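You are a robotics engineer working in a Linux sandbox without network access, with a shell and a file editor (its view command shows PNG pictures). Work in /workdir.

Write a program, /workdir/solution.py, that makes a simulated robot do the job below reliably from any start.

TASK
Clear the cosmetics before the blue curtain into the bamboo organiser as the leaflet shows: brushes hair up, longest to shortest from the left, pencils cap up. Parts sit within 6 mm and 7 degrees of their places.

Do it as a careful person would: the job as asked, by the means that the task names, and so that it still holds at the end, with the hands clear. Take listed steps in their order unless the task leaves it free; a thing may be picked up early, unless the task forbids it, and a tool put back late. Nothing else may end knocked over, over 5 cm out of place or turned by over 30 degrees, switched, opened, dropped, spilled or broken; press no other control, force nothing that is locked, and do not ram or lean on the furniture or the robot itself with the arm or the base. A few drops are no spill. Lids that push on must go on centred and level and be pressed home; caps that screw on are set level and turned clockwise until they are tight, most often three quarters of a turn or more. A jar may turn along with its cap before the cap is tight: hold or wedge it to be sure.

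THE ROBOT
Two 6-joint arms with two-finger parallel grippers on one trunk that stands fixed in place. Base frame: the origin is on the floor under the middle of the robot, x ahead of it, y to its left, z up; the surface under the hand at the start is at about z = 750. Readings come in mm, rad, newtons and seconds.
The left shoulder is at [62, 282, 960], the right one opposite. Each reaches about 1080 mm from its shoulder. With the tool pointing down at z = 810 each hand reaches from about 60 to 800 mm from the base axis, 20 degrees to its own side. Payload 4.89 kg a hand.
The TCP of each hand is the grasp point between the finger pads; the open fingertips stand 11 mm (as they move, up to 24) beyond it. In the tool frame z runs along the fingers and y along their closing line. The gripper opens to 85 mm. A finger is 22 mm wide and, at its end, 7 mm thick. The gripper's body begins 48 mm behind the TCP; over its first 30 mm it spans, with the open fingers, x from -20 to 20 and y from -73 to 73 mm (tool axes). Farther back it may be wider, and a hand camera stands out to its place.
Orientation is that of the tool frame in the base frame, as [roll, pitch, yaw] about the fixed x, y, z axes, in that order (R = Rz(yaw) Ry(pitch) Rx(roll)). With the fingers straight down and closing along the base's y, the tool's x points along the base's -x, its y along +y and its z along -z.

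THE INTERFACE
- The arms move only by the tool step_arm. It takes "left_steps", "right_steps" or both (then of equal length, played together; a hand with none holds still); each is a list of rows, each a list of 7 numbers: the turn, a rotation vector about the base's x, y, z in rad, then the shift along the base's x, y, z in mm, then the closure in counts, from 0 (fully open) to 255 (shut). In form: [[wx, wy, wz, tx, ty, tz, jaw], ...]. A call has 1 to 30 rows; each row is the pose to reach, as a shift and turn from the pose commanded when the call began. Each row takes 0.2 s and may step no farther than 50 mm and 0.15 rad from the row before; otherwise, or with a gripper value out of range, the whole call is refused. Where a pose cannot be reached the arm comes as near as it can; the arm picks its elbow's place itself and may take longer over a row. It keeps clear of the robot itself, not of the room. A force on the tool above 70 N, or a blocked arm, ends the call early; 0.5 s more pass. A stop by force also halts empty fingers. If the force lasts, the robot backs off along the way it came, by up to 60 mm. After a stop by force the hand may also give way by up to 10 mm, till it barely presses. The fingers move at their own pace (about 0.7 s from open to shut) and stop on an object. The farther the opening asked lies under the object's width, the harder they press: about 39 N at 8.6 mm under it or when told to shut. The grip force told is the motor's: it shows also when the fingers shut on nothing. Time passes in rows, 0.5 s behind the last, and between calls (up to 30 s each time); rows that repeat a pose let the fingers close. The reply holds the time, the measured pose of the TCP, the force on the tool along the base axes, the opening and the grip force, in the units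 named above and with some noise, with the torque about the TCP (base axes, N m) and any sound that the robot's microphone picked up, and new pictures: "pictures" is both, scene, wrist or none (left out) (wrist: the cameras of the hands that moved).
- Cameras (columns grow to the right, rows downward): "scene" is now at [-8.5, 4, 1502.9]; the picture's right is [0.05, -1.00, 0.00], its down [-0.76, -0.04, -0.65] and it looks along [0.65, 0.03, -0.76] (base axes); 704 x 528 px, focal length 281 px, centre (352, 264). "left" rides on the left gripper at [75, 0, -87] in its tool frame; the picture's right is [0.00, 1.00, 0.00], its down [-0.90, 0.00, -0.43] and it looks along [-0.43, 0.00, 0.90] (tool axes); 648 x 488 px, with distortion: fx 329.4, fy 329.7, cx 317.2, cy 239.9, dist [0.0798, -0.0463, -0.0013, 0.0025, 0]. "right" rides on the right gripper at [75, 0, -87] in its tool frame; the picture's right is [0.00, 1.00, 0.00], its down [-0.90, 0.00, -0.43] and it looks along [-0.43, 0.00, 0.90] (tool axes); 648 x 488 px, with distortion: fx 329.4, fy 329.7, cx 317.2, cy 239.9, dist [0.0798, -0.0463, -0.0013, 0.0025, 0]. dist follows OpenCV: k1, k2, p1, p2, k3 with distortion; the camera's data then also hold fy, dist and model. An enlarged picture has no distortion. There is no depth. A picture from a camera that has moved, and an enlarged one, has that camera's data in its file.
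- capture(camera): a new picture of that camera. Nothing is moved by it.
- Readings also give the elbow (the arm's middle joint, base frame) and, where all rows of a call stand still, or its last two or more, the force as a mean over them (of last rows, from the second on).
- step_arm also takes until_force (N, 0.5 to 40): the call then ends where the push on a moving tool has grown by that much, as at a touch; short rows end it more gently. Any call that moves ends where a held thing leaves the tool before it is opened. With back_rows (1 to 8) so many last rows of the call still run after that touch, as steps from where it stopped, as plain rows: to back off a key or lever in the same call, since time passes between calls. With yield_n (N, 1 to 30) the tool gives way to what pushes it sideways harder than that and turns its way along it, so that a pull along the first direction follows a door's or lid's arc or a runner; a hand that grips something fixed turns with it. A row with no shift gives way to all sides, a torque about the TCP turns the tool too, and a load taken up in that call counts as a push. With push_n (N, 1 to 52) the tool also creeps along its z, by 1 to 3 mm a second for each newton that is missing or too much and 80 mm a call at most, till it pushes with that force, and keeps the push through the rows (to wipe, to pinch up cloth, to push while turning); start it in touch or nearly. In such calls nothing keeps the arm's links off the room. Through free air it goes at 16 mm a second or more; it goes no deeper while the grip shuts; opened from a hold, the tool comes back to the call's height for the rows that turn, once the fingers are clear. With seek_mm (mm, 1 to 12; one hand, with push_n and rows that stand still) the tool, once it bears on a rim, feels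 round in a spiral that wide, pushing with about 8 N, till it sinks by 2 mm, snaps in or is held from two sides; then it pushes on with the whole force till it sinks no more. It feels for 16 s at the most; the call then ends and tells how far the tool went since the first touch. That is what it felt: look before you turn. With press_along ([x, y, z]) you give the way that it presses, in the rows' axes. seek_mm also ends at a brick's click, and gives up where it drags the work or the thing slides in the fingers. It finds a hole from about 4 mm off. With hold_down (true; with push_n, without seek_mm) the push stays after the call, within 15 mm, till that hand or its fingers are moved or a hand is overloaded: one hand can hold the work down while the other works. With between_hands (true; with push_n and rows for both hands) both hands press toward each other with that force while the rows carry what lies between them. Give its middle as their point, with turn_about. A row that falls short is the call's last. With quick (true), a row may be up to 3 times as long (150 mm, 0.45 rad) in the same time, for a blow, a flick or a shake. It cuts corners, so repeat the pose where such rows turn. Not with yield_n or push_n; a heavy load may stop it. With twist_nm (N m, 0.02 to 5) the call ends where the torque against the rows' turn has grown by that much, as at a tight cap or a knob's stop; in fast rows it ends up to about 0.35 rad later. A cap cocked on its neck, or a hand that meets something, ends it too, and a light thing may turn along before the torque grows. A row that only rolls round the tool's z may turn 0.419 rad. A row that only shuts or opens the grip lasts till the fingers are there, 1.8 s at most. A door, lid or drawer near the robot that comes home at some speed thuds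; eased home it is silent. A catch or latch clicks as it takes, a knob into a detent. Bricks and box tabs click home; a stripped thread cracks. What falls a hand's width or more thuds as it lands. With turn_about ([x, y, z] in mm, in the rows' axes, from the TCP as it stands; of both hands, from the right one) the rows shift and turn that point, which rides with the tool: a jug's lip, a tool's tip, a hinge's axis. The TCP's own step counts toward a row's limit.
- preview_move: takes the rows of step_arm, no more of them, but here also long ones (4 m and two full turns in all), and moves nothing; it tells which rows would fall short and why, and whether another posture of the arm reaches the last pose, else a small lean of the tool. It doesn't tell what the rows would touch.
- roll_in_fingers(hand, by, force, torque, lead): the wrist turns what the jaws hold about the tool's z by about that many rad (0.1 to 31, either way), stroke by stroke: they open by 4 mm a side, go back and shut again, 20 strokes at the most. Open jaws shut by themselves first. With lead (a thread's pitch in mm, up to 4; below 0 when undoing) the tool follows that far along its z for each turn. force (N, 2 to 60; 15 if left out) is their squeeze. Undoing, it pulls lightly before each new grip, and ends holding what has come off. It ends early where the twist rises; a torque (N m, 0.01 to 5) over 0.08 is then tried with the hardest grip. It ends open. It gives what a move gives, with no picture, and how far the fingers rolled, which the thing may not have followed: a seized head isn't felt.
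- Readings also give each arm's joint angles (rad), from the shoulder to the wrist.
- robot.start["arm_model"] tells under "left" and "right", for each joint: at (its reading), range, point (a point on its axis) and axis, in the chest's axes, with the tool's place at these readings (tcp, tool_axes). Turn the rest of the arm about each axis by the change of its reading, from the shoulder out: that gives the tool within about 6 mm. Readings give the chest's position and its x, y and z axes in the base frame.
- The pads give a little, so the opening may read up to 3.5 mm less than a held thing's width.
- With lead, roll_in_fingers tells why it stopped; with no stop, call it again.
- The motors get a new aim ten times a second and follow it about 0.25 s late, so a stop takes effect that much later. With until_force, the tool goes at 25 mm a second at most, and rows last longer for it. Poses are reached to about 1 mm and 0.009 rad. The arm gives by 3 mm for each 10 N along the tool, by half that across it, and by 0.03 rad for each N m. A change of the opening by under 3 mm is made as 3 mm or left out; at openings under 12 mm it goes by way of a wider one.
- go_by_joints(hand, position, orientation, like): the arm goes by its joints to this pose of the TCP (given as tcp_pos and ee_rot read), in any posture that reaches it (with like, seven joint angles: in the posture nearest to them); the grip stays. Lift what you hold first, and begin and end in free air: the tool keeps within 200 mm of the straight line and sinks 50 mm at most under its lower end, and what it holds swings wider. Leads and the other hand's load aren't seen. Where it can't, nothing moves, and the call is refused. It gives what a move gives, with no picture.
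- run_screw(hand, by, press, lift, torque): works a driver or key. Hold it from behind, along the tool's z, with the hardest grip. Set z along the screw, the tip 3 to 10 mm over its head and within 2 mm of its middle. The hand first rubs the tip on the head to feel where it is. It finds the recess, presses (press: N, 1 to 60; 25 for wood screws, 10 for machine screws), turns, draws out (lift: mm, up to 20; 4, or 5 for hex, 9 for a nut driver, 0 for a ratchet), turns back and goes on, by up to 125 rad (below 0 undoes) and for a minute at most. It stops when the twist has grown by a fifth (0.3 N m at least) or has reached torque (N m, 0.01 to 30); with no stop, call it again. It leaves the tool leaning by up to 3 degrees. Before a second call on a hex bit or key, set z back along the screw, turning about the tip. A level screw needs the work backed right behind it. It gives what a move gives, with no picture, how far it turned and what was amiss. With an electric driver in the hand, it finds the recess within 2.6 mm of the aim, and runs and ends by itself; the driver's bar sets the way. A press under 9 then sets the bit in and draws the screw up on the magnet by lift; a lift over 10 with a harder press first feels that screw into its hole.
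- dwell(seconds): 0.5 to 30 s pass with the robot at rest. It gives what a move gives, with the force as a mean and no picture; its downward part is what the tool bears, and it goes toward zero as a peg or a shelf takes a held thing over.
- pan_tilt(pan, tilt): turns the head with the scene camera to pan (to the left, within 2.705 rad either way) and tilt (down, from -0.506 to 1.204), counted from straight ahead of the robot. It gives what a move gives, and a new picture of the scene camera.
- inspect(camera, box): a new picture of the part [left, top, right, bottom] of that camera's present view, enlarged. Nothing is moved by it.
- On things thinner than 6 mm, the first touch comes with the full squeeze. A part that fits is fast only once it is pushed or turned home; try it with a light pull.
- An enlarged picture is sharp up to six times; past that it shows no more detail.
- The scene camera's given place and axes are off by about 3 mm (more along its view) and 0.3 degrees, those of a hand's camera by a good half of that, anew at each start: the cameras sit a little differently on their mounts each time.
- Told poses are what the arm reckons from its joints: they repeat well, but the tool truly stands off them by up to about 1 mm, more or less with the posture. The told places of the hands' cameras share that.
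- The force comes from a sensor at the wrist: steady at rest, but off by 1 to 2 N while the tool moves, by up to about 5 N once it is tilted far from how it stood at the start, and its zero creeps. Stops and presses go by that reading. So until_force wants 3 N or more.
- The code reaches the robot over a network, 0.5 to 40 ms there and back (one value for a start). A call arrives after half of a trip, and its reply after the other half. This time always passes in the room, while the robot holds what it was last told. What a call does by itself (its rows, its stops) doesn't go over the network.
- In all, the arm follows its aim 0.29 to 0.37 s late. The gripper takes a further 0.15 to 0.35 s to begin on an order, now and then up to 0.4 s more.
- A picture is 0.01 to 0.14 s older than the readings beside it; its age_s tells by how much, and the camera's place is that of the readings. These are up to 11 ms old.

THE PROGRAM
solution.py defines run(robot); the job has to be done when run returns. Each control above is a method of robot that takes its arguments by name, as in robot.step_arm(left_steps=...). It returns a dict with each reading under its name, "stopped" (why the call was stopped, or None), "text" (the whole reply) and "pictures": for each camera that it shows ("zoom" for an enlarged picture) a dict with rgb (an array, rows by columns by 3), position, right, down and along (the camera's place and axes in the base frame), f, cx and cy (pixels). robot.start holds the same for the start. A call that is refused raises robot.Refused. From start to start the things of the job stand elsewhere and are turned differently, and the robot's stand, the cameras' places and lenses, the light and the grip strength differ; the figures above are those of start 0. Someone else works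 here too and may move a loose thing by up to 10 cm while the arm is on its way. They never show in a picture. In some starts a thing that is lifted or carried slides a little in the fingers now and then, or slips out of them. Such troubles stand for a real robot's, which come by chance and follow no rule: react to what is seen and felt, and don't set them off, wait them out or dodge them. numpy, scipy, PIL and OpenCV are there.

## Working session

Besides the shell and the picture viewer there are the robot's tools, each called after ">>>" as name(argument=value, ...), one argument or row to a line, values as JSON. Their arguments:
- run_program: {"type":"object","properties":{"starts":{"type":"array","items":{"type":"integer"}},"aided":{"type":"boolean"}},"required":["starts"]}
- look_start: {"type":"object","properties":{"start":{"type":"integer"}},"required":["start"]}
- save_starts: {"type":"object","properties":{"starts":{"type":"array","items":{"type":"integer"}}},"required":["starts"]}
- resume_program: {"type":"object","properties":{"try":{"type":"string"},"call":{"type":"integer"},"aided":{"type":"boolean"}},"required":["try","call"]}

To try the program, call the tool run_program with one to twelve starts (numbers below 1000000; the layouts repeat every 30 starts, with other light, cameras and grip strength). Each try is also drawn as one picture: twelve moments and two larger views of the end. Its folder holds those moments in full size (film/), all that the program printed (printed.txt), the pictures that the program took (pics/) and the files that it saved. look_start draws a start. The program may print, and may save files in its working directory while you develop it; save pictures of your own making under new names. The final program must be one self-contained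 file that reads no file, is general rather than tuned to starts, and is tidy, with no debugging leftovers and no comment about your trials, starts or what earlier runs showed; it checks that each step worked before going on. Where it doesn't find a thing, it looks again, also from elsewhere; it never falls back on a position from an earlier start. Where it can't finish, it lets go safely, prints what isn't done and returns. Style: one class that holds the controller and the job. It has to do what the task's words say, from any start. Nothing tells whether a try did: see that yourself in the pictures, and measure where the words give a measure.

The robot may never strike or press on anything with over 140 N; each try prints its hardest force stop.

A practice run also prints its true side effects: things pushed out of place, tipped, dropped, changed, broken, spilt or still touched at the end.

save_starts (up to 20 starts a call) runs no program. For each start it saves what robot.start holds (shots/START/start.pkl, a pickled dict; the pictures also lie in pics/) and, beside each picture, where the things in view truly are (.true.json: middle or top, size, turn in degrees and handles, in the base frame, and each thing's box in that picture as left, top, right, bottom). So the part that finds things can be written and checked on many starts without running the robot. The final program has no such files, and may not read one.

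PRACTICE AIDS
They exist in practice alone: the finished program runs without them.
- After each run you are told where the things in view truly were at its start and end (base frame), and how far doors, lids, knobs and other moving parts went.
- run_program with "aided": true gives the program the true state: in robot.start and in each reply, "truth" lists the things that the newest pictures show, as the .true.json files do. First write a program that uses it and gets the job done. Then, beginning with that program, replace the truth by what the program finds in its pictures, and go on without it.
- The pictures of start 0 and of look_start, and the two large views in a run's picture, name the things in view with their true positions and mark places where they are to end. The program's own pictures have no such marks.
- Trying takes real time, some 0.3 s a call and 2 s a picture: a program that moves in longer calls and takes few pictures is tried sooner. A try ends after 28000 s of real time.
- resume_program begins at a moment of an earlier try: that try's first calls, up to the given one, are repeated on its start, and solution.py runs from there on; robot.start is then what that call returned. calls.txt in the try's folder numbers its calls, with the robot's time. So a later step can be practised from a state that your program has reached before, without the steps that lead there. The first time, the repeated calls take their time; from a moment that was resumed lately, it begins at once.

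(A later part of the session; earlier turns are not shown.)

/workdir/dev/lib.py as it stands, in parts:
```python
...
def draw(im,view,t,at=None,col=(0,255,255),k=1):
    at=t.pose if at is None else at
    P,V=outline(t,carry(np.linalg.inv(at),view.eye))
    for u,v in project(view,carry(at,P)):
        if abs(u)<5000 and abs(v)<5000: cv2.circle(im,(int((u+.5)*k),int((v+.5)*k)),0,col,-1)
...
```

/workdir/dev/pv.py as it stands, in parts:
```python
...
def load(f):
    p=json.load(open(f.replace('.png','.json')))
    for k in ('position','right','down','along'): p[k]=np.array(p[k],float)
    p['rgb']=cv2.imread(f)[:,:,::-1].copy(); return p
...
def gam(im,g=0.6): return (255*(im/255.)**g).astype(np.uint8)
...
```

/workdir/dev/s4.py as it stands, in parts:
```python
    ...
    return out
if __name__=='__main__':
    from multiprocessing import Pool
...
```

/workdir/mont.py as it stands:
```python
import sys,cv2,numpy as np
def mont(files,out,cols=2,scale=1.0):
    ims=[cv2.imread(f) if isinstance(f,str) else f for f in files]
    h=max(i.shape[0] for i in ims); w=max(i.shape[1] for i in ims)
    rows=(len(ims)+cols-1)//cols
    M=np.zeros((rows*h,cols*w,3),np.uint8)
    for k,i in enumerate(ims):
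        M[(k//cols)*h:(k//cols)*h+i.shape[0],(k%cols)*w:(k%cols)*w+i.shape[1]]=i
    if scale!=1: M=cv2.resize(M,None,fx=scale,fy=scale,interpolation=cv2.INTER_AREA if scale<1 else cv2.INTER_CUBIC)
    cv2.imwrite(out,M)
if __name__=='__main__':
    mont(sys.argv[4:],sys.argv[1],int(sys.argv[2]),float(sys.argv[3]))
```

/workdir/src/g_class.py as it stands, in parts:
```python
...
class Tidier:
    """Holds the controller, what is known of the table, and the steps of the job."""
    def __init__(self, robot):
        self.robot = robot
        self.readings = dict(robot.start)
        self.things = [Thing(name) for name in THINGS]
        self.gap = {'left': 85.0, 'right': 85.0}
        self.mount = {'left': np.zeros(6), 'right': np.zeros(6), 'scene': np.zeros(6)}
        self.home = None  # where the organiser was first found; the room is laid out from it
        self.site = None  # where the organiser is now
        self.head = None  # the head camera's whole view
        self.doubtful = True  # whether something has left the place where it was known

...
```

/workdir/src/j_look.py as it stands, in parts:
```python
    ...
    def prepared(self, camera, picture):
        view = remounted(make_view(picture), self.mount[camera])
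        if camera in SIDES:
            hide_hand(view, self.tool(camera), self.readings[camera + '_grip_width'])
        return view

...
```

```bash
cd /workdir && wc -l solution.py && cut -c1-200 runs/016_start0/log.txt | head -190
```

```text
1606 solution.py
   4    7.1    organiser [7.  3.1 0. ] yaw -14.9 sup 0.77 [563.2 366.6   0. ]
  16   20.6    organiser [-2.2 -1.9 -0.3] yaw 3.2 sup 0.88 [561.  364.8  -0.3]
  18   24.4    organiser [0. 0. 0.] yaw 0.0 sup 0.90 [561.  364.8  -0.3]
  24   31.5    organiser [ 0.1  0.  -0. ] yaw 0.2 sup 0.92 [561.1 364.8  -0.3]
  24   31.5 MEASURE_ORGANISER  True w 85.3 85.3
  30   36.5 search 1 found .. missing []
  32   47.7    fit_resting eyebrow pencil (8, True) d [-0.  -0.5  0.7] score 0.79 share 1.00 true-est [ 3.  -1.2  0.3] tilt 90 yaw 65.0
  33   47.7    fit_resting eyebrow pencil (1.5, False) d [-0.   0.1  0.1] score 0.56 share 1.00 true-est [ 3.1 -1.2  0.3] tilt 90 yaw 65.0
  33   47.7    cap_evidence eyebrow pencil 1.838
  33   47.7    fit_resting eyeliner brush (8, True) d [-0.  -0.9 -0.5] score 0.66 share 0.98 true-est [0.6 0.5 0.4] tilt 89 yaw -37.0
  34   47.7    fit_resting eyeliner brush (1.5, False) d [0.  0.2 1.4] score 0.68 share 1.00 true-est [ 1.8 -0.3  0.4] tilt 89 yaw -37.0
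  34   47.7    fit_resting eyeshadow brush (8, True) d [-0.   0.9  0.7] score 0.63 share 1.00 
  35   47.7    fit_resting eyeshadow brush (1.5, False) d [ 0.  -0.3 -1.2] score 0.63 share 1.00 
  37   50.0    fit_resting lip balm (8, True) d [-0.   0.9 -0.7] score 0.88 share 0.95 true-est [-0.7 -0.2  0. ] tilt 90 yaw -174.0
  38   50.0    fit_resting lip balm (1.5, False) d [-0.   0.1  0.3] score 0.81 share 0.97 true-est [-1.  -0.4  0. ] tilt 90 yaw -174.0
  38   50.0    cap_evidence lip balm 2.132
  38   50.0    fit_resting eyebrow brush (8, True) d [ 0.   1.2 -0.9] score 0.81 share 0.98 true-est [1.7 0.4 0.4] tilt 90 yaw -85.0
  39   50.0    fit_resting eyebrow brush (1.5, False) d [ 0.  -0.1  0.1] score 0.79 share 0.99 true-est [1.6 0.5 0.4] tilt 90 yaw -85.0
  39   50.0    fit_resting lip liner (8, True) d [-0.   1.4  0.4] score 0.82 share 1.00 true-est [-1.3  0.  -0.2] tilt 90 yaw 178.0
  40   50.0    fit_resting lip liner (1.5, False) d [ 0.  -0.4 -0.1] score 0.62 share 1.00 true-est [-1.2  0.4 -0.2] tilt 90 yaw 178.0
  40   50.0    cap_evidence lip liner 1.611
  40   50.0    fit_resting foundation bottle (8, True) d [-0.5  2.1  0. ] score 0.68 share 0.74 true-est [ 1.8 -1.5 -5. ] tilt 0 yaw -84.0
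  41   50.0    fit_resting foundation bottle (1.5, False) d [ 0.6 -1.2  0. ] score 0.65 share 0.76 true-est [ 1.1 -0.4 -5. ] tilt 0 yaw -84.0
  43   52.1    fit_resting face cream jar (8, True) d [-1.7  1.5  0. ] score 0.80 share 0.95 true-est [ 0.4  0.5 -4. ] tilt 0 yaw -70.0
  44   52.1    fit_resting face cream jar (1.5, False) d [-0.5  0.1  0. ] score 0.72 share 0.95 true-est [ 1.   0.4 -4. ] tilt 0 yaw -70.0
  44   52.1    fit_resting powder brush (8, True) d [-0.1  0.2 -2.4] score 0.73 share 1.00 true-est [ 1.  -1.  -0.1] tilt 87 yaw 91.0
  45   52.1    fit_resting powder brush (1.5, False) d [0.  0.1 0.6] score 0.68 share 1.00 true-est [ 0.9 -0.3 -0.1] tilt 87 yaw 91.0
  45   52.1    fit_resting cleansing balm jar (8, True) d [-3.6  0.9  0. ] score 0.77 share 0.79 true-est [ 0.4  2.4 -7.5] tilt 0 yaw -90.0
  46   52.1    fit_resting cleansing balm jar (1.5, False) d [0.2 0.2 0. ] score 0.61 share 0.83 true-est [ 0.4  2.2 -7.5] tilt 0 yaw -90.0
  48   54.5    fit_resting eyeliner pen (8, True) d [-0.   3.2 -0.9] score 0.59 share 1.00 true-est [ 5.3  3.5 -0.2] tilt 90 yaw -31.0
  49   54.5    fit_resting eyeliner pen (1.5, False) d [-0.   1.   0.1] score 0.37 share 1.00 true-est [ 5.9  4.3 -0.2] tilt 90 yaw -31.0
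  49   54.5    cap_evidence eyeliner pen 0.041
  51   56.2    fit_resting eyeliner pen (8, True) d [-0.  -5.2  0.7] score 0.55 share 1.00 true-est [ 4.  -0.6 -0.2] tilt 90 yaw -31.0
  52   56.2    fit_resting eyeliner pen (1.5, False) d [-0.  -1.   0.5] score 0.66 share 1.00 true-est [ 3.9 -1.7 -0.2] tilt 90 yaw -31.0
  52   56.2    cap_evidence eyeliner pen 1.903
  54   58.5    fit_resting face powder jar (8, True) d [-1.6  2.7  0. ] score 0.72 share 1.00 true-est [ 1.9  0.2 -4.2] tilt 0 yaw -100.0
  55   58.5    fit_resting face powder jar (1.5, False) d [ 0.7 -0.3  0. ] score 0.56 share 1.00 true-est [ 1.2  0.5 -4.2] tilt 0 yaw -100.0
  55   58.5    fit_resting blush brush (8, True) d [-0.   2.3 -0.5] score 0.71 share 1.00 true-est [1.3 0.2 0. ] tilt 89 yaw 165.0
  56   58.5    fit_resting blush brush (1.5, False) d [0.  0.3 2.3] score 0.63 share 1.00 true-est [-1.   0.6  0. ] tilt 89 yaw 165.0
  56   58.5    fit_resting lip brush (8, True) d [-0.   2.6 -2.1] score 0.61 share 1.00 true-est [ 1.5 -0.6 -0.4] tilt 89 yaw 153.0
  57   58.5    fit_resting lip brush (1.5, False) d [ 0.  -0.3  0.7] score 0.62 share 1.00 true-est [ 1.  -0.1 -0.4] tilt 89 yaw 153.0
  59   61.2    fit_resting toner bottle (8, True) d [-1.4  4.6  0. ] score 0.75 share 0.97 true-est [ 2.  -1.1 -8. ] tilt 0 yaw 160.0
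  60   61.2    fit_resting toner bottle (1.5, False) d [ 0.6 -0.7  0. ] score 0.71 share 1.00 true-est [ 1.3 -0.4 -8. ] tilt 0 yaw 160.0
  63   69.1    fit_resting lotion pump bottle (8, True) d [-2.3  5.1  0. ] score 0.59 share 1.00 true-est [  1.   -0.6 -10.5] tilt 0 yaw 101.0
  64   69.1    fit_resting lotion pump bottle (1.5, False) d [ 0.  -0.3  0. ] score 0.52 share 1.00 true-est [  1.   -0.4 -10.5] tilt 0 yaw 101.0
  64   69.1    nozzle_turn lotion pump bottle -2.985
  64   69.1 SURVEY  None w 85.3 85.3
  64   69.1 PLAN powder brush -> ('powder brush', 'left', 'room 8.0 gap 23', array([ 600.2, -129.6,  777.2,  -88.7,  -28.5,    0. ]), None) 0.0s
  67   77.1    fit_resting powder brush (8, False) d [0.1 0.1 1.3] score 0.71 share 1.00 true-est [ 0.8  1.  -0.1] tilt 87 yaw 91.0
  68   77.1    fit_resting powder brush (1.5, False) d [-0.   0.2 -0.7] score 0.70 share 1.00 true-est [ 0.6  0.3 -0.1] tilt 87 yaw 91.0
  71   83.2    feel (4.5, 4.0) False left to go [ 0.2 -0.   0.3] F [-0.7  0.   0.3]
  72   85.3    stop stopped in row 8 (left hand): the force on the tool changed by as much [] [-0.8  0.8  0.6] 22.4
  72   85.3    feel (0.8,) True left to go [ 0.1 -0.   3.1] F [-0.8  0.8  0.6]
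  74   87.4 GRASP powder brush True w 12.4 85.3
  77   95.0    fit_held powder brush () d [-0.  -0.6 -0.9] score 0.66 share 0.60 true-est [0.5 0.2 0.1] tilt 0 yaw -179.0
  77   95.0    organiser [0. 0. 0.] yaw 0.0 sup 0.00 [561.1 364.8  -0.3]
  79   98.5    feel (1.0, 4.0) False left to go [-0.8 -0.3 -0.2] F [-1.1 -0.9  0.4]
  80  101.9    feel (4.0, 7.0) False left to go [ 0.7 -0.3 -0.1] F [-1.2 -0.3  0.5]
  81  104.0    stop stopped in row 8 (left hand): the force on the tool changed by as much [] [-0.8 -1.   1.3] 12.4
  81  104.0    feel (0.8, 3.0) True left to go [ 0.4 -0.4  4.5] F [-0.8 -1.   1.3]
  82  105.2 INSERT powder brush True w 18.9 85.3
  84  106.7    fit_leaning powder brush () d [ 0.7  2.4 -0. ] score 0.64 share 1.00 true-est [-4.5 -0.7 -0.1] tilt 4 yaw 179.0
  84  106.7 WITHDRAW powder brush None w 18.9 85.3
  84  106.7 PLAN eyeliner brush -> ('eyeliner brush', 'left', 'room 6.3 gap 16', array([565.5, 116. , 777.2, 137.5, -28.5,   0. ]), None) 0.0s
  87  114.4    fit_resting eyeliner brush (8, False) d [-0.  -0.8 -0.7] score 0.63 share 0.98 true-est [ 0.7 -0.4  0.4] tilt 89 yaw -37.0
  88  114.4    fit_resting eyeliner brush (1.5, False) d [ 0.   0.3 -0. ] score 0.68 share 0.99 true-est [ 0.9 -0.2  0.4] tilt 89 yaw -37.0
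  91  120.5    feel (4.5, 4.0) False left to go [-0.2  0.2  0.2] F [-0.2 -0.6  0.3]
  92  122.5    stop stopped in row 8 (left hand): the force on the tool changed by as much [] [-0.4 -0.6  0.9] 15.9
  92  122.5    feel (0.8,) True left to go [0.  0.1 3.4] F [-0.4 -0.6  0.9]
  94  124.8 GRASP eyeliner brush True w 5.7 85.3
  97  133.0    fit_held eyeliner brush () d [ 0.  -0.7 -0.5] score 0.76 share 0.74 true-est [0.1 0.8 0.1] tilt 1 yaw 180.0
  97  133.0    organiser [0. 0. 0.] yaw 0.0 sup 0.00 [561.1 364.8  -0.3]
  99  136.5    feel (1.0, 4.0) False left to go [ 0.1  0.6 -0. ] F [-1.2 -0.8 -0.1]
 100  139.9    feel (4.0, 7.0) False left to go [-0.2 -0.3 -0. ] F [-1.  -0.3  0.6]
 101  141.6    stop stopped in row 6 (left hand): the force on the tool changed by as much [] [-0.9 -0.3  1. ] 5.7
 101  141.6    feel (0.8, 3.0) True left to go [-0.2 -0.2  6.2] F [-0.9 -0.3  1. ]
 102  142.8 INSERT eyeliner brush True w 12.7 85.3
 104  144.2    fit_leaning eyeliner brush () d [ 7.1  0.4 -0.3] score 0.75 share 1.00 true-est [-1.3  0.   1.1] tilt 6 yaw -180.0
 104  144.2 WITHDRAW eyeliner brush None w 12.7 85.3
 104  144.2 PLAN eyebrow brush -> ('lip liner', 'left', 'room 8.0 gap 18', array([531.7, -12.4, 774.9,  -0.7,   0. ,   0. ]), array([511. ,  44.8, 754.2])) 0.2s
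 106  149.1    fit_resting lip liner (8, False) d [-0.   0.1  1.1] score 0.74 share 1.00 true-est [-2.3  0.3 -0.2] tilt 90 yaw 178.0
 107  149.1    fit_resting lip liner (1.5, False) d [-0.  -0.4 -0.5] score 0.62 share 1.00 true-est [-1.8  0.7 -0.2] tilt 90 yaw 178.0
 110  155.3    feel (4.5, 4.0) False left to go [ 0.4 -0.6 -0.1] F [-0.1  0.2  0.1]
 111  157.5    stop stopped in row 8 (left hand): the force on the tool changed by as much [] [0.1 0.  0.6] 18.1
 111  157.5    feel (0.8,) True left to go [ 0.5 -0.8  3.1] F [0.1 0.  0.6]
 113  159.7 GRASP lip liner True w 8.4 85.3
 115  164.7    feel (3.0, 4.0) False left to go [ 0.  -0.2 -0.7] F [-0.3 -0.2  0.6]
 116  166.6    stop stopped in row 7 (left hand): the force on the tool changed by as much [] [-0.4 -0.1  1. ] 8.4
 116  166.6    feel (0.8,) True left to go [0.2 0.1 5.5] F [-0.4 -0.1  1. ]
 119  169.7 LAY_DOWN lip liner None w 18.4 85.3
 119  169.7 PLAN eyebrow brush -> ('foundation bottle', 'left', 'room 8.0 gap 48', array([690.9, -17.6, 792. , -82.9,  -0. ,   0. ]), array([531. , -30.2, 782. ])) 0.3s
 121  176.6    fit_resting foundation bottle (8, False) d [-0.6  8.4  0. ] score 0.52 share 0.79 true-est [ 2.6 -8.7 -5. ] tilt 0 yaw -84.0
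 121  176.6    fit_resting foundation bottle (8, False) d [0.1 4.1 0. ] score 0.52 share 0.84 true-est [  3.4 -12.7  -5. ] tilt 0 yaw -84.0
 122  176.6    fit_resting foundation bottle (1.5, False) d [-0.5  1.1  0. ] score 0.33 share 0.86 true-est [  4.2 -13.7  -5. ] tilt 0 yaw -84.0
 122  176.6 GRASP foundation bottle False w 85.3 85.3
 122  176.6 PLAN eyebrow brush -> ('foundation bottle', 'left', 'room 8.0 gap 48', array([687.8,  -4.3, 792. , -74.5,  -0. ,   0. ]), array([531. , -30.2, 782. ])) 0.1s
 124  179.9    fit_resting foundation bottle (8, False) d [-0.4  1.9  0. ] score 0.52 share 0.83 true-est [  5.  -15.4  -5. ] tilt 0 yaw -84.0
 125  179.9    fit_resting foundation bottle (1.5, False) d [0.  0.1 0. ] score 0.30 share 0.85 true-est [  5.  -15.5  -5. ] tilt 0 yaw -84.0
 128  186.1    feel (4.5, 4.0) False left to go [-0.1  0.8 -0.4] F [ 0.   0.2 -0.2]
 129  187.5 GRASP foundation bottle True w 36.5 85.3
 131  191.8    feel (3.0, 4.0) False left to go [ 0.   0.1 -0.1] F [-0.5 -0.2 -0.2]
 132  194.2    stop stopped in row 10 (left hand): the force on the tool changed by as muc [] [-0.4  0.4  1.3] 36.5
 132  194.2    feel (0.8,) True left to go [0.1 0.2 4.9] F [-0.4  0.4  1.3]
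 135  197.5 LAY_DOWN foundation bottle None w 48.1 85.3
 135  197.5 PLAN eyebrow brush -> ('eyebrow brush', 'left', 'room 7.0 gap 21', array([660.8,  19.7, 774.9,   5.2,   0. ,  -0. ]), array([ 611. , -105.2,  755.6])) 0.1s
 137  203.2    fit_resting eyebrow brush (8, False) d [ 0. -0.  1.] score 0.82 share 0.96 true-est [0.6 0.4 0.4] tilt 90 yaw 5.0
 138  203.2    fit_resting eyebrow brush (1.5, False) d [ 0.  -0.1 -0.2] score 0.80 share 1.00 true-est [0.8 0.5 0.4] tilt 90 yaw 5.0
 141  209.3    feel (4.5, 4.0) False left to go [ 0.2 -0.2  0.3] F [-0.5  0.   0.4]
 142  211.4    stop stopped in row 8 (left hand): the force on the tool changed by as much [] [-0.4  0.1  0.8] 21.6
 142  211.4    feel (0.8,) True left to go [0.4 0.1 3.2] F [-0.4  0.1  0.8]
 144  213.5 GRASP eyebrow brush True w 11.1 85.3
 146  220.4    feel (3.0, 4.0) False left to go [ 0.2 -0.2  0.2] F [-0.3 -0.2 -0.1]
 147  222.7    stop stopped in row 9 (left hand): the force on the tool changed by as much [] [ 0.1 -0.3  0.9] 11.1
 147  222.7    feel (0.8,) True left to go [0.  0.  5.1] F [ 0.1 -0.3  0.9]
 150  225.9 LAY_DOWN eyebrow brush None w 20.8 85.3
 150  225.9 PLAN eyebrow brush -> ('eyebrow brush', 'left', 'room 7.8 gap 21', array([ 611. , -110.9,  777.2,  -89.5,  -20.5,    0. ]), None) 0.0s
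 152  229.6    fit_resting eyebrow brush (8, False) d [ 0.  -1.3  0. ] score 0.80 share 1.00 true-est [ 1.3 -0.8  0.4] tilt 90 yaw -90.0
 153  229.6    fit_resting eyebrow brush (1.5, False) d [0.  0.2 0.1] score 0.79 share 1.00 true-est [ 1.1 -0.7  0.4] tilt 90 yaw -90.0
 153  229.6    fit_resting foundation bottle (3, False) d [ 2.9  3.4 -0. ] score 0.18 share 0.97 true-est [ -4.9 -20.2  -5. ] tilt 0 yaw -101.0
 153  229.6 LOSE foundation bottle
 153  229.6 GRASP eyebrow brush False w 85.3 85.3
 159  234.7 search 1 found ['foundation bottle'] missing []
 161  239.8    fit_resting foundation bottle (8, True) d [0.2 0.8 0. ] score 0.64 share 1.00 true-est [ 1.4 -0.5 -5. ] tilt 0 yaw -101.0
 162  239.8    fit_resting foundation bottle (1.5, False) d [ 0.  -0.4  0. ] score 0.69 share 1.00 true-est [ 1.4 -0.1 -5. ] tilt 0 yaw -101.0
 162  239.8 SURVEY  None w 85.3 85.3
 162  239.8 PLAN eyebrow brush -> ('eyebrow brush', 'left', 'room 6.1 gap 21', array([ 609.9, -110.6,  777.2,  -89.5,  -28.5,    0. ]), None) 0.0s
 164  244.1    fit_resting eyebrow brush (8, False) d [-0.   0.   0.8] score 0.80 share 1.00 true-est [1.1 0.1 0.4] tilt 90 yaw -90.0
 165  244.1    fit_resting eyebrow brush (1.5, False) d [-0.  0. -0.] score 0.78 share 1.00 true-est [1.1 0.1 0.4] tilt 90 yaw -90.0
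 168  250.2    feel (4.5, 4.0) False left to go [0.1 0.3 0.1] F [-0.5  0.5 -0.2]
 169  252.5    stop stopped in row 9 (left hand): the force on the tool changed by as much [] [-0.4  0.8  0.6] 20.8
 169  252.5    feel (0.8,) True left to go [0.3 0.1 3.2] F [-0.4  0.8  0.6]
 171  254.8 GRASP eyebrow brush True w 11.1 85.3
 174  262.5    fit_held eyebrow brush () d [ -0.   -0.2 -17.1] score 0.62 share 0.81 true-est [ 0.7 -0.2 17. ] tilt 0 yaw -179.0
 174  262.5    organiser [0. 0. 0.] yaw 0.0 sup 0.00 [561.1 364.8  -0.3]
 176  266.2    feel (1.0, 4.0) False left to go [ 0.  -0.4 -0.1] F [-0.7 -1.  -0.4]
 177  269.6    feel (4.0, 7.0) False left to go [0.1 0.5 0.6] F [-1.  -0.5  0.2]
 178  272.5    feel (0.8, 3.0) False left to go [ 0.3 -0.6 -0.7] F [-0.8 -0.2  0.1]
 179  274.3 INSERT eyebrow brush True w 17.3 85.3
 181  275.7    fit_leaning eyebrow brush () d [-1.5 -0.4 -0. ] score 0.73 share 1.00 true-est [ 1.1 -0.3  1.3] tilt 0 yaw 178.0
 181  275.7 WITHDRAW eyebrow brush None w 17.3 85.3
 181  275.7 PLAN blush brush -> ('blush brush', 'left', 'room 5.6 gap 25', array([ 668.6, -322.3,  777.1,  -15.5,   17.1,    0. ]), array([ 611. , -105.2,  757. ])) 0.1s
 181  275.7 NOROUTE left [581.1 306.6 876.4  -0.    1.1  -0. ] [ 668.6 -322.3  847.1   -0.3    0.3    0. ]
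 181  275.7 GRASP blush brush False w 17.3 85.3
 181  275.7 PLAN blush brush -> ('blush brush', 'left', 'room 5.6 gap 25', array([ 668.6, -322.3,  777.1,  -15.5,   17.1,    0. ]), array([ 611. , -105.2,  757. ])) 0.1s
 181  275.7 NOROUTE left [581.1 306.6 876.4  -0.    1.1  -0. ] [ 668.6 -322.3  847.1   -0.3    0.3    0. ]
 181  275.7 GRASP blush brush False w 17.3 85.3
 181  275.7 PLAN blush brush -> ('blush brush', 'left', 'room 5.6 gap 25', array([ 668.6, -322.3,  777.1,  -15.5,   17.1,    0. ]), array([ 611. , -105.2,  757. ])) 0.1s
 181  275.7 NOROUTE left [581.1 306.6 876.4  -0.    1.1  -0. ] [ 668.6 -322.3  847.1   -0.3    0.3    0. ]
 181  275.7 GRASP blush brush False w 17.3 85.3
 181  275.7 PLAN blush brush -> ('blush brush', 'left', 'room 5.6 gap 25', array([ 668.6, -322.3,  777.1,  -15.5,   17.1,    0. ]), array([ 611. , -105.2,  757. ])) 0.1s
 181  275.7 NOROUTE left [581.1 306.6 876.4  -0.    1.1  -0. ] [ 668.6 -322.3  847.1   -0.3    0.3    0. ]
 181  275.7 GRASP blush brush False w 17.3 85.3
 181  275.7 PLAN blush brush -> ('blush brush', 'left', 'room 5.6 gap 25', array([ 668.6, -322.3,  777.1,  -15.5,   17.1,    0. ]), array([ 611. , -105.2,  757. ])) 0.1s
 181  275.7 NOROUTE left [581.1 306.6 876.4  -0.    1.1  -0. ] [ 668.6 -322.3  847.1   -0.3    0.3    0. ]
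 181  275.7 GRASP blush brush False w 17.3 85.3
 181  275.7 PLAN blush brush -> ('blush brush', 'left', 'room 5.6 gap 25', array([ 668.6, -322.3,  777.1,  -15.5,   17.1,    0. ]), array([ 611. , -105.2,  757. ])) 0.1s
 181  275.7 NOROUTE left [581.1 306.6 876.4  -0.    1.1  -0. ] [ 668.6 -322.3  847.1   -0.3    0.3    0. ]
 181  275.7 GRASP blush brush False w 17.3 85.3
 181  275.7 PLAN blush brush -> ('blush brush', 'left', 'room 5.6 gap 25', array([ 668.6, -322.3,  777.1,  -15.5,   17.1,    0. ]), array([ 611. , -105.2,  757. ])) 0.1s
 181  275.7 NOROUTE left [581.1 306.6 876.4  -0.    1.1  -0. ] [ 668.6 -322.3  847.1   -0.3    0.3    0. ]
 181  275.7 GRASP blush brush False w 17.3 85.3
 181  275.7 PLAN blush brush -> ('blush brush', 'left', 'room 5.6 gap 25', array([ 668.6, -322.3,  777.1,  -15.5,   17.1,    0. ]), array([ 611. , -105.2,  757. ])) 0.1s
 181  275.7 NOROUTE left [581.1 306.6 876.4  -0.    1.1  -0. ] [ 668.6 -322.3  847.1   -0.3    0.3    0. ]
 181  275.7 GRASP blush brush False w 17.3 85.3
 181  275.7 PLAN blush brush -> ('blush brush', 'left', 'room 5.6 gap 25', array([ 668.6, -322.3,  777.1,  -15.5,   17.1,    0. ]), array([ 611. , -105.2,  757. ])) 0.1s
 181  275.7 NOROUTE left [581.1 306.6 876.4  -0.    1.1  -0. ] [ 668.6 -322.3  847.1   -0.3    0.3    0. ]
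 181  275.7 GRASP blush brush False w 17.3 85.3
 181  275.7 PLAN blush brush -> ('blush brush', 'left', 'room 5.6 gap 25', array([ 668.6, -322.3,  777.1,  -15.5,   17.1,    0. ]), array([ 611. , -105.2,  757. ])) 0.1s
 181  275.7 NOROUTE left [581.1 306.6 876.4  -0.    1.1  -0. ] [ 668.6 -322.3  847.1   -0.3    0.3    0. ]
 181  275.7 GRASP blush brush False w 17.3 85.3
 181  275.7 PLAN blush brush -> ('blush brush', 'left', 'room 5.6 gap 25', array([ 668.6, -322.3,  777.1,  -15.5,   17.1,    0. ]), array([ 611. , -105.2,  757. ])) 0.1s
 181  275.7 NOROUTE left [581.1 306.6 876.4  -0.    1.1  -0. ] [ 668.6 -322.3  847.1   -0.3    0.3    0. ]
 181  275.7 GRASP blush brush False w 17.3 85.3
 181  275.7 PLAN blush brush -> ('blush brush', 'left', 'room 5.6 gap 25', array([ 668.6, -322.3,  777.1,  -15.5,   17.1,    0. ]), array([ 611. , -105.2,  757. ])) 0.1s
 181  275.7 NOROUTE left [581.1 306.6 876.4  -0.    1.1  -0. ] [ 668.6 -322.3  847.1   -0.3    0.3    0. ]
 181  275.7 GRASP blush brush False w 17.3 85.3
 181  275.7 PLAN lip brush -> ('lip brush', 'left', 'room 8.0 gap 17', array([ 583.2, -261.3,  774.9,  -27.4,    0. ,    0. ]), array([611. , -80.2, 753.4])) 0.1s
 183  283.1    fit_resting lip brush (8, False) d [0.  0.7 0.7] score 0.58 share 1.00 true-est [ 0.1 -0.3 -0.4] tilt 89 yaw 153.0
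 184  283.1    fit_resting lip brush (1.5, False) d [-0.  -0.6 -0.4] score 0.66 share 1.00 true-est [ 0.7  0.1 -0.4] tilt 89 yaw 153.0
 187  289.0    feel (4.5, 4.0) False left to go [ 0.3  0.5 -0.1] F [-0.1  0.  -0.2]
 188  291.1    stop stopped in row 8 (left hand): the force on the tool changed by as much [] [0.2 0.3 0.4] 17.6
 188  291.1    feel (0.8,) True left to go [ 0.2 -0.1  3.4] F [0.2 0.3 0.4]
 190  293.1 GRASP lip brush True w 6.8 85.3
 192  299.1    feel (3.0, 4.0) False left to go [-0.2  0.   0.1] F [-0.3  0.5  0. ]
 193  301.2    stop stopped in row 8 (left hand): the force on the tool changed by as much [] [-0.5  0.2  0.9] 6.8
 193  301.2    feel (0.8,) True left to go [-0.3 -0.3  5.5] F [-0.5  0.2  0.9]
 196  304.5 LAY_DOWN lip brush None w 16.7 85.3
 196  304.5 PLAN lip brush -> ('lip brush', 'left', 'room 8.0 gap 17', array([611. , -97.7, 777.2, -89.5, -28.5,   0. ]), None) 0.0s
 198  308.1    fit_resting lip brush (8, False) d [0.  1.6 1.1] score 0.70 share 1.00 true-est [-2.6  0.3 -0.4] tilt 89 yaw 90.0
 199  308.1    fit_resting lip brush (1.5, False) d [-0.  -0.4 -0.1] score 0.63 share 1.00 true-est [-2.3  0.2 -0.4] tilt 89 yaw 90.0
```

View /workdir/runs/016_start0/film.png

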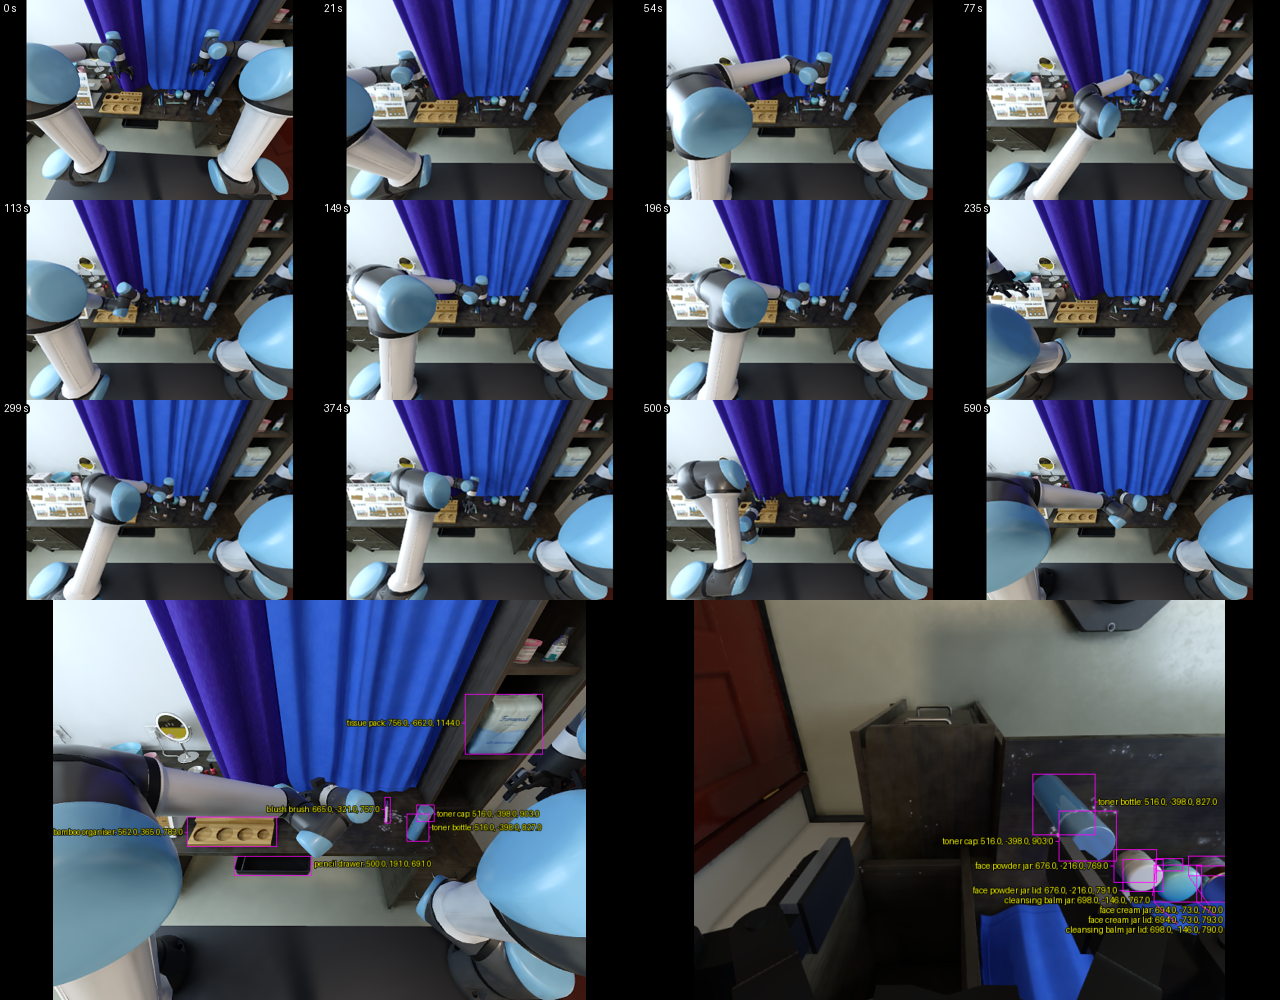

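```bash
cd /workdir && tail -n +191 runs/016_start0/log.txt | grep -v "stop stopped in row [0-9]* (left hand): the force on the tool changed\|feel (4.5, 4.0) False\|feel (0.8,) True\|feel (3.0, 4.0) False\|1.5, False\|organiser \[0. 0. 0.\]\|feel (1.0, 4.0) False\|feel (4.0, 7.0) False" | cut -c1-190 | head -90; grep -n . runs/016_start0/calls.txt | tail -4 | cut -c1-400
```

```text
 205  318.5 GRASP lip brush True w 7.3 85.3
 208  326.0    fit_held lip brush () d [-0.  -0.6 -0. ] score 0.69 share 0.71 true-est [0.4 0.7 0.2] tilt 1 yaw 178.0
 212  334.8    feel (0.8, 3.0) True left to go [ 0.4 -0.4  5.2] F [-0.7 -1.   0.2]
 213  336.0 INSERT lip brush True w 14.0 85.3
 215  337.4    fit_leaning lip brush () d [ 0.8 -2.1 -0. ] score 0.76 share 1.00 true-est [-1.9  0.7  0.4] tilt 3 yaw 179.0
 215  337.4 WITHDRAW lip brush None w 14.0 85.3
 215  337.4 PLAN eyeshadow brush -> ('eyeshadow brush', 'left', 'room 8.0 gap 20', array([662.9,  90. , 774.9, -22.3,   0. ,   0. ]), array([551. , 119.8, 754.8])) 0.1s
 217  342.3    fit_resting eyeshadow brush (8, False) d [ 0.  -0.2  0.4] score 0.62 share 1.00 
 224  352.4 GRASP eyeshadow brush True w 9.7 85.3
 230  361.8 LAY_DOWN eyeshadow brush None w 19.7 85.3
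 230  361.8 PLAN eyeshadow brush -> ('eyeshadow brush', 'left', 'room 7.3 gap 20', array([574.2, 106.4, 777.2, -29.8, -28.5,   0. ]), None) 0.0s
 232  365.5    fit_resting eyeshadow brush (8, False) d [-0.  -0.8  1.2] score 0.66 share 1.00 
 239  375.8 GRASP eyeshadow brush True w 9.7 85.3
 241  380.6    fit_held eyeshadow brush () d [-0.   0.9 -0.6] score 0.63 share 0.79 
 245  390.0    feel (0.8, 3.0) True left to go [-0.3  0.1  3.6] F [-0.4  0.1 -0.2]
 246  391.2 INSERT eyeshadow brush True w 16.5 85.3
 248  392.6    fit_leaning eyeshadow brush () d [ 2.9 -0.  -0.1] score 0.68 share 1.00 
 248  392.6 WITHDRAW eyeshadow brush None w 16.5 85.3
 248  392.6 PLAN lip balm -> ('lip balm', 'left', 'room 8.0 gap 24', array([602.9,  35.9, 774.9,  10.3,   0. ,  -0. ]), array([571. ,  44.8, 757. ])) 0.0s
 250  397.6    fit_resting lip balm (8, False) d [-0.   0.   0.5] score 0.86 share 1.00 true-est [-1.4 -0.5  0. ] tilt 90 yaw -174.0
 257  408.0 GRASP lip balm True w 13.5 85.3
 263  417.9 LAY_DOWN lip balm None w 23.5 85.3
 263  417.9 PLAN lip balm -> ('lip balm', 'left', 'room 8.0 gap 24', array([587. ,  72.5, 777.2,  59.7, -28.5,   0. ]), None) 0.0s
 265  421.6    fit_resting lip balm (8, False) d [-0.   1.5 -1.1] score 0.87 share 1.00 true-est [-0.2 -2.6  0. ] tilt 90 yaw 65.0
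 272  432.4 GRASP lip balm True w 13.5 85.3
 274  437.2    fit_held lip balm () d [ -0.   -0.6 -15.3] score 0.56 share 0.86 true-est [-0.8 -0.  13.4] tilt 0 yaw -180.0
 274  437.2    organiser [ 0.1 -0.2 -0.2] yaw 1.9 sup 0.75 [561.2 364.6  -0.5]
 278  446.0    feel (0.8, 3.0) False left to go [-0.3 -0.1 -0.5] F [-1.2 -0.3 -0.3]
 279  447.2 INSERT lip balm True w 20.8 85.3
 281  448.6    fit_leaning lip balm () d [ 4.2  0.6 -0.2] score 0.71 share 1.00 true-est [-5.4 -0.1 -1.8] tilt 0 yaw 179.0
 281  448.6 WITHDRAW lip balm None w 20.8 85.3
 281  448.6 PLAN eyeliner pen -> ('eyeliner pen', 'left', 'room 8.0 gap 18', array([ 512.3, -129.4,  774.9,  -27.2,    0. ,    0. ]), array([591. ,  44.8, 754.2])) 0.1s
 283  454.0    fit_resting eyeliner pen (8, False) d [-0.   0.1 -1. ] score 0.53 share 1.00 true-est [ 3.1 -1.1 -0.2] tilt 90 yaw -31.0
 290  464.0 GRASP eyeliner pen True w 8.4 85.3
 296  476.8 LAY_DOWN eyeliner pen None w 18.4 85.3
 296  476.8 PLAN eyeliner pen -> ('eyeliner pen', 'left', 'room 7.3 gap 18', array([615.8,  59.1, 777.2,  29.8, -20.5,  -0. ]), None) 0.0s
 299  485.5    fit_resting eyeliner pen (8, False) d [-0.   0.1 -1.3] score 0.68 share 1.00 true-est [-1.8 -1.2 -0.2] tilt 90 yaw -151.0
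 306  495.7 GRASP eyeliner pen True w 8.4 85.3
 308  500.1    fit_held eyeliner pen () d [-0.  -0.1 -0.7] score 0.77 share 0.68 true-est [ 0.2  0.3 -0.7] tilt 0 yaw -180.0
 308  500.1    organiser [-0.4  0.1  0.1] yaw -0.7 sup 0.56 [560.7 364.7  -0.4]
 312  508.3    feel (0.8, 3.0) True left to go [-0.5 -0.4  3.7] F [-1.3 -0.7  1.2]
 313  509.5 INSERT eyeliner pen True w 14.3 85.3
 315  511.2    fit_leaning eyeliner pen () d [-0.5 -0.4 -0. ] score 0.79 share 1.00 true-est [ 1.  -0.5 -1.1] tilt 0 yaw -180.0
 315  511.2 WITHDRAW eyeliner pen None w 14.3 85.3
 315  511.2 PLAN eyebrow pencil -> None 1.3s
 315  511.2 PLAN lip liner -> ('lip liner', 'left', 'room 8.0 gap 18', array([525. ,  69.1, 777.2,  59.7, -28.5,   0. ]), None) 0.0s
 317  518.6    fit_resting lip liner (8, False) d [-0.   0.4  0.5] score 0.76 share 1.00 true-est [-0.9 -2.4 -0.2] tilt 90 yaw -120.0
 324  528.7 GRASP lip liner True w 8.4 85.3
 326  534.3    fit_held lip liner () d [ 0.  -0.9  1.9] score 0.67 share 0.69 true-est [ 0.5  0.5 -2.9] tilt 1 yaw -180.0
 326  534.3    organiser [0.2 0.5 0. ] yaw 0.7 sup 0.64 [560.9 365.1  -0.3]
 330  541.8    feel (0.8, 3.0) True left to go [ 0.1 -0.1  7.2] F [-1.1 -0.2  1.5]
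 331  543.1 INSERT lip liner True w 14.3 85.3
 333  544.5    fit_leaning lip liner () d [ 1.4 -0.3 -0. ] score 0.74 share 1.00 true-est [-0.6 -0.1 -1.7] tilt 0 yaw -180.0
 333  544.5 WITHDRAW lip liner None w 14.3 85.3
 333  544.5 PLAN toner bottle -> ('toner bottle', 'left', 'room 6.4 gap 65', array([ 509.5, -397.6,  849. ,    0. ,   59.8,    0. ]), None) 0.0s
 334  549.1 GRASP toner bottle False w 14.3 85.3
 334  549.1 PLAN toner bottle -> ('toner bottle', 'left', 'room 6.4 gap 65', array([ 509.5, -397.6,  849. ,    0. ,   59.8,    0. ]), None) 0.0s
 335  551.0 GRASP toner bottle False w 85.3 85.3
 335  551.0 PLAN toner bottle -> ('toner bottle', 'left', 'room 6.4 gap 65', array([ 509.5, -397.6,  849. ,    0. ,   59.8,    0. ]), None) 0.0s
 336  551.8 GRASP toner bottle False w 85.3 85.3
 336  551.8 PLAN toner bottle -> ('toner bottle', 'left', 'room 6.4 gap 65', array([ 509.5, -397.6,  849. ,    0. ,   59.8,    0. ]), None) 0.0s
 337  552.7 GRASP toner bottle False w 85.3 85.3
 337  552.7 PLAN toner bottle -> ('toner bottle', 'left', 'room 6.4 gap 65', array([ 509.5, -397.6,  849. ,    0. ,   59.8,    0. ]), None) 0.0s
 338  553.5 GRASP toner bottle False w 85.3 85.3
 338  553.5 PLAN toner bottle -> ('toner bottle', 'left', 'room 6.4 gap 65', array([ 509.5, -397.6,  849. ,    0. ,   59.8,    0. ]), None) 0.0s
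 339  554.4 GRASP toner bottle False w 85.3 85.3
 339  554.4 PLAN toner bottle -> ('toner bottle', 'left', 'room 6.4 gap 65', array([ 509.5, -397.6,  849. ,    0. ,   59.8,    0. ]), None) 0.0s
 340  555.2 GRASP toner bottle False w 85.3 85.3
 340  555.2 PLAN toner bottle -> ('toner bottle', 'left', 'room 6.4 gap 65', array([ 509.5, -397.6,  849. ,    0. ,   59.8,    0. ]), None) 0.0s
 341  556.0 GRASP toner bottle False w 85.3 85.3
 341  556.0 PLAN toner bottle -> ('toner bottle', 'left', 'room 6.4 gap 65', array([ 509.5, -397.6,  849. ,    0. ,   59.8,    0. ]), None) 0.0s
 342  556.9 GRASP toner bottle False w 85.3 85.3
 342  556.9 PLAN toner bottle -> ('toner bottle', 'left', 'room 6.4 gap 65', array([ 509.5, -397.6,  849. ,    0. ,   59.8,    0. ]), None) 0.0s
 343  557.7 GRASP toner bottle False w 85.3 85.3
 343  557.7 PLAN toner bottle -> ('toner bottle', 'left', 'room 6.4 gap 65', array([ 509.5, -397.6,  849. ,    0. ,   59.8,    0. ]), None) 0.0s
 344  558.5 GRASP toner bottle False w 85.3 85.3
 344  558.5 PLAN toner bottle -> ('toner bottle', 'left', 'room 6.4 gap 65', array([ 509.5, -397.6,  849. ,    0. ,   59.8,    0. ]), None) 0.0s
 345  559.4 GRASP toner bottle False w 85.3 85.3
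 345  559.4 PLAN lotion pump bottle -> ('lotion pump bottle', 'left', 'room 8.0 gap 64', array([ 717.1, -414.3,  841. ,  -39.8,   59.8,    0. ]), array([531. ,  44.8, 832.5])) 0.1s
 347  561.9    fit_resting lotion pump bottle (8, False) d [ 0.6 -0.5  0. ] score 0.43 share 0.72 true-est [  1.6  -0.7 -10.5] tilt 0 yaw 101.0
 352  571.3 GRASP lotion pump bottle True w 49.7 85.3
 358  584.2 LAY_DOWN lotion pump bottle None w 63.7 85.3
 358  584.2 PLAN lotion pump bottle -> ('lotion pump bottle', 'left', 'room 6.4 gap 64', array([531. ,  39.6, 841. ,  89.5,  59.8,   0. ]), None) 0.0s
 359  589.6 Traceback (most recent call last):
  File "solution.py", line 1604, in run
    try: j.work()
         ~~~~~~^^
  File "solution.py", line 1512, in work
    self.stow(thing)
    ~~~~~~~~~^^^^^^^
356:356 581.3 s step_arm
357:357 582.9 s step_arm
358:358 584.2 s step_arm
359:359 589.6 s step_arm
```

```bash
cd /workdir && cat > dev/rec.py <<'E'
from lib import *
import pickle
class Run:
    def __init__(s,run):
        s.dir=run if '/' in run else glob.glob(f'/workdir/runs/{run}*')[0]; s.rec=pickle.load(open(s.dir+'/rec.pkl','rb'))
        s.pics={r['n']:r for r in s.rec if r['kind']=='pic'}
    def file(s,n): return glob.glob(f'{s.dir}/pics/{n:03d}_*.png')[0]
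    def job(s,r):
        r=s.pics[r] if not isinstance(r,dict) else r
        class R: start=r['readings']
        j=Tidier(R); j.site,j.home,j.mount=r['site'],r['home'],r['mount']
        for t in j.things: t.pose,t.held,t.stowed,t.measured=r['things'][t.name]
        j.by={t.name:t for t in j.things}; return j
    def view(s,n):
        j=s.job(n); return j,j.prepared(s.pics[n]['camera'],load(s.file(n)))
    def im(s,n,g=.65,k=1):
        im=gam(load(s.file(n))['rgb'],g)[:,:,::-1].copy()
        return im if k==1 else cv2.resize(im,None,fx=k,fy=k,interpolation=cv2.INTER_CUBIC)
    def fits(s,n): return [r for r in s.rec if r.get('pic')==n and r['kind'].startswith('fit')]
    def show(s,n,k=1,only=None):
        j,v=s.view(n); im=s.im(n,k=k)
        for r in s.fits(n):
            if only and r['name']!=only or r['kind']=='fit_resting' and r['args'][1]==3 and not only: continue
            draw(im,v,j.by[r['name']],r['out'][0],(0,255,255),k)
        cv2.putText(im,str(n),(4,16),0,.55,(255,255,255)); return im
    def true(s,n,name):
        T=s.pics[n]['truth']; T=T.get('things') if isinstance(T,dict) else T
        return next((x for x in T or [] if x['name']==name),None)
if __name__=='__main__':
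    R=Run(sys.argv[1]); ns=[int(a) for a in sys.argv[2:]]; mont([R.show(n) for n in ns],'/workdir/pics/a.png',min(3,len(ns)))
E
export OMP_NUM_THREADS=1; python3 dev/rec.py 016 77 84 97 121 174 48; ls runs/016_start0/pics | sed -n 60,70p
```

```text
045_zoom.png
046_zoom.json
046_zoom.png
047_zoom.json
047_zoom.png
049_left.json
049_left.png
050_zoom.json
050_zoom.png
051_zoom.json
051_zoom.pngTraceback (most recent call last):
  File "/workdir/dev/rec.py", line 30, in <module>
    R=Run(sys.argv[1]); ns=[int(a) for a in sys.argv[2:]]; mont([R.show(n) for n in ns],'/workdir/pics/a.png',min(3,len(ns)))
                                                                 ~~~~~~^^^
  File "/workdir/dev/rec.py", line 21, in show
    j,v=s.view(n); im=s.im(n,k=k)
        ~~~~~~^^^
  File "/workdir/dev/rec.py", line 15, in view
    j=s.job(n); return j,j.prepared(s.pics[n]['camera'],load(s.file(n)))
                                                             ~~~~~~^^^
  File "/workdir/dev/rec.py", line 7, in file
    def file(s,n): return glob.glob(f'{s.dir}/pics/{n:03d}_*.png')[0]
                          ~~~~~~~~~~~~~~~~~~~~~~~~~~~~~~~~~~~~~~~~^^^
IndexError: list index out of range
```

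```bash
cd /workdir && sed -i 's|{n:03d}_\*.png|{n+1:03d}_*.png|' dev/rec.py && export OMP_NUM_THREADS=1; python3 dev/rec.py 016 77 84 97 121 174 48 274 104 347
```

```text
Traceback (most recent call last):
  File "/workdir/dev/rec.py", line 30, in <module>
    R=Run(sys.argv[1]); ns=[int(a) for a in sys.argv[2:]]; mont([R.show(n) for n in ns],'/workdir/pics/a.png',min(3,len(ns)))
                                                                 ~~~~~~^^^
  File "/workdir/dev/rec.py", line 21, in show
    j,v=s.view(n); im=s.im(n,k=k)
        ~~~~~~^^^
  File "/workdir/dev/rec.py", line 15, in view
    j=s.job(n); return j,j.prepared(s.pics[n]['camera'],load(s.file(n)))
                                                             ~~~~~~^^^
  File "/workdir/dev/rec.py", line 7, in file
    def file(s,n): return glob.glob(f'{s.dir}/pics/{n+1:03d}_*.png')[0]
                          ~~~~~~~~~~~~~~~~~~~~~~~~~~~~~~~~~~~~~~~~~~^^^
IndexError: list index out of range
```

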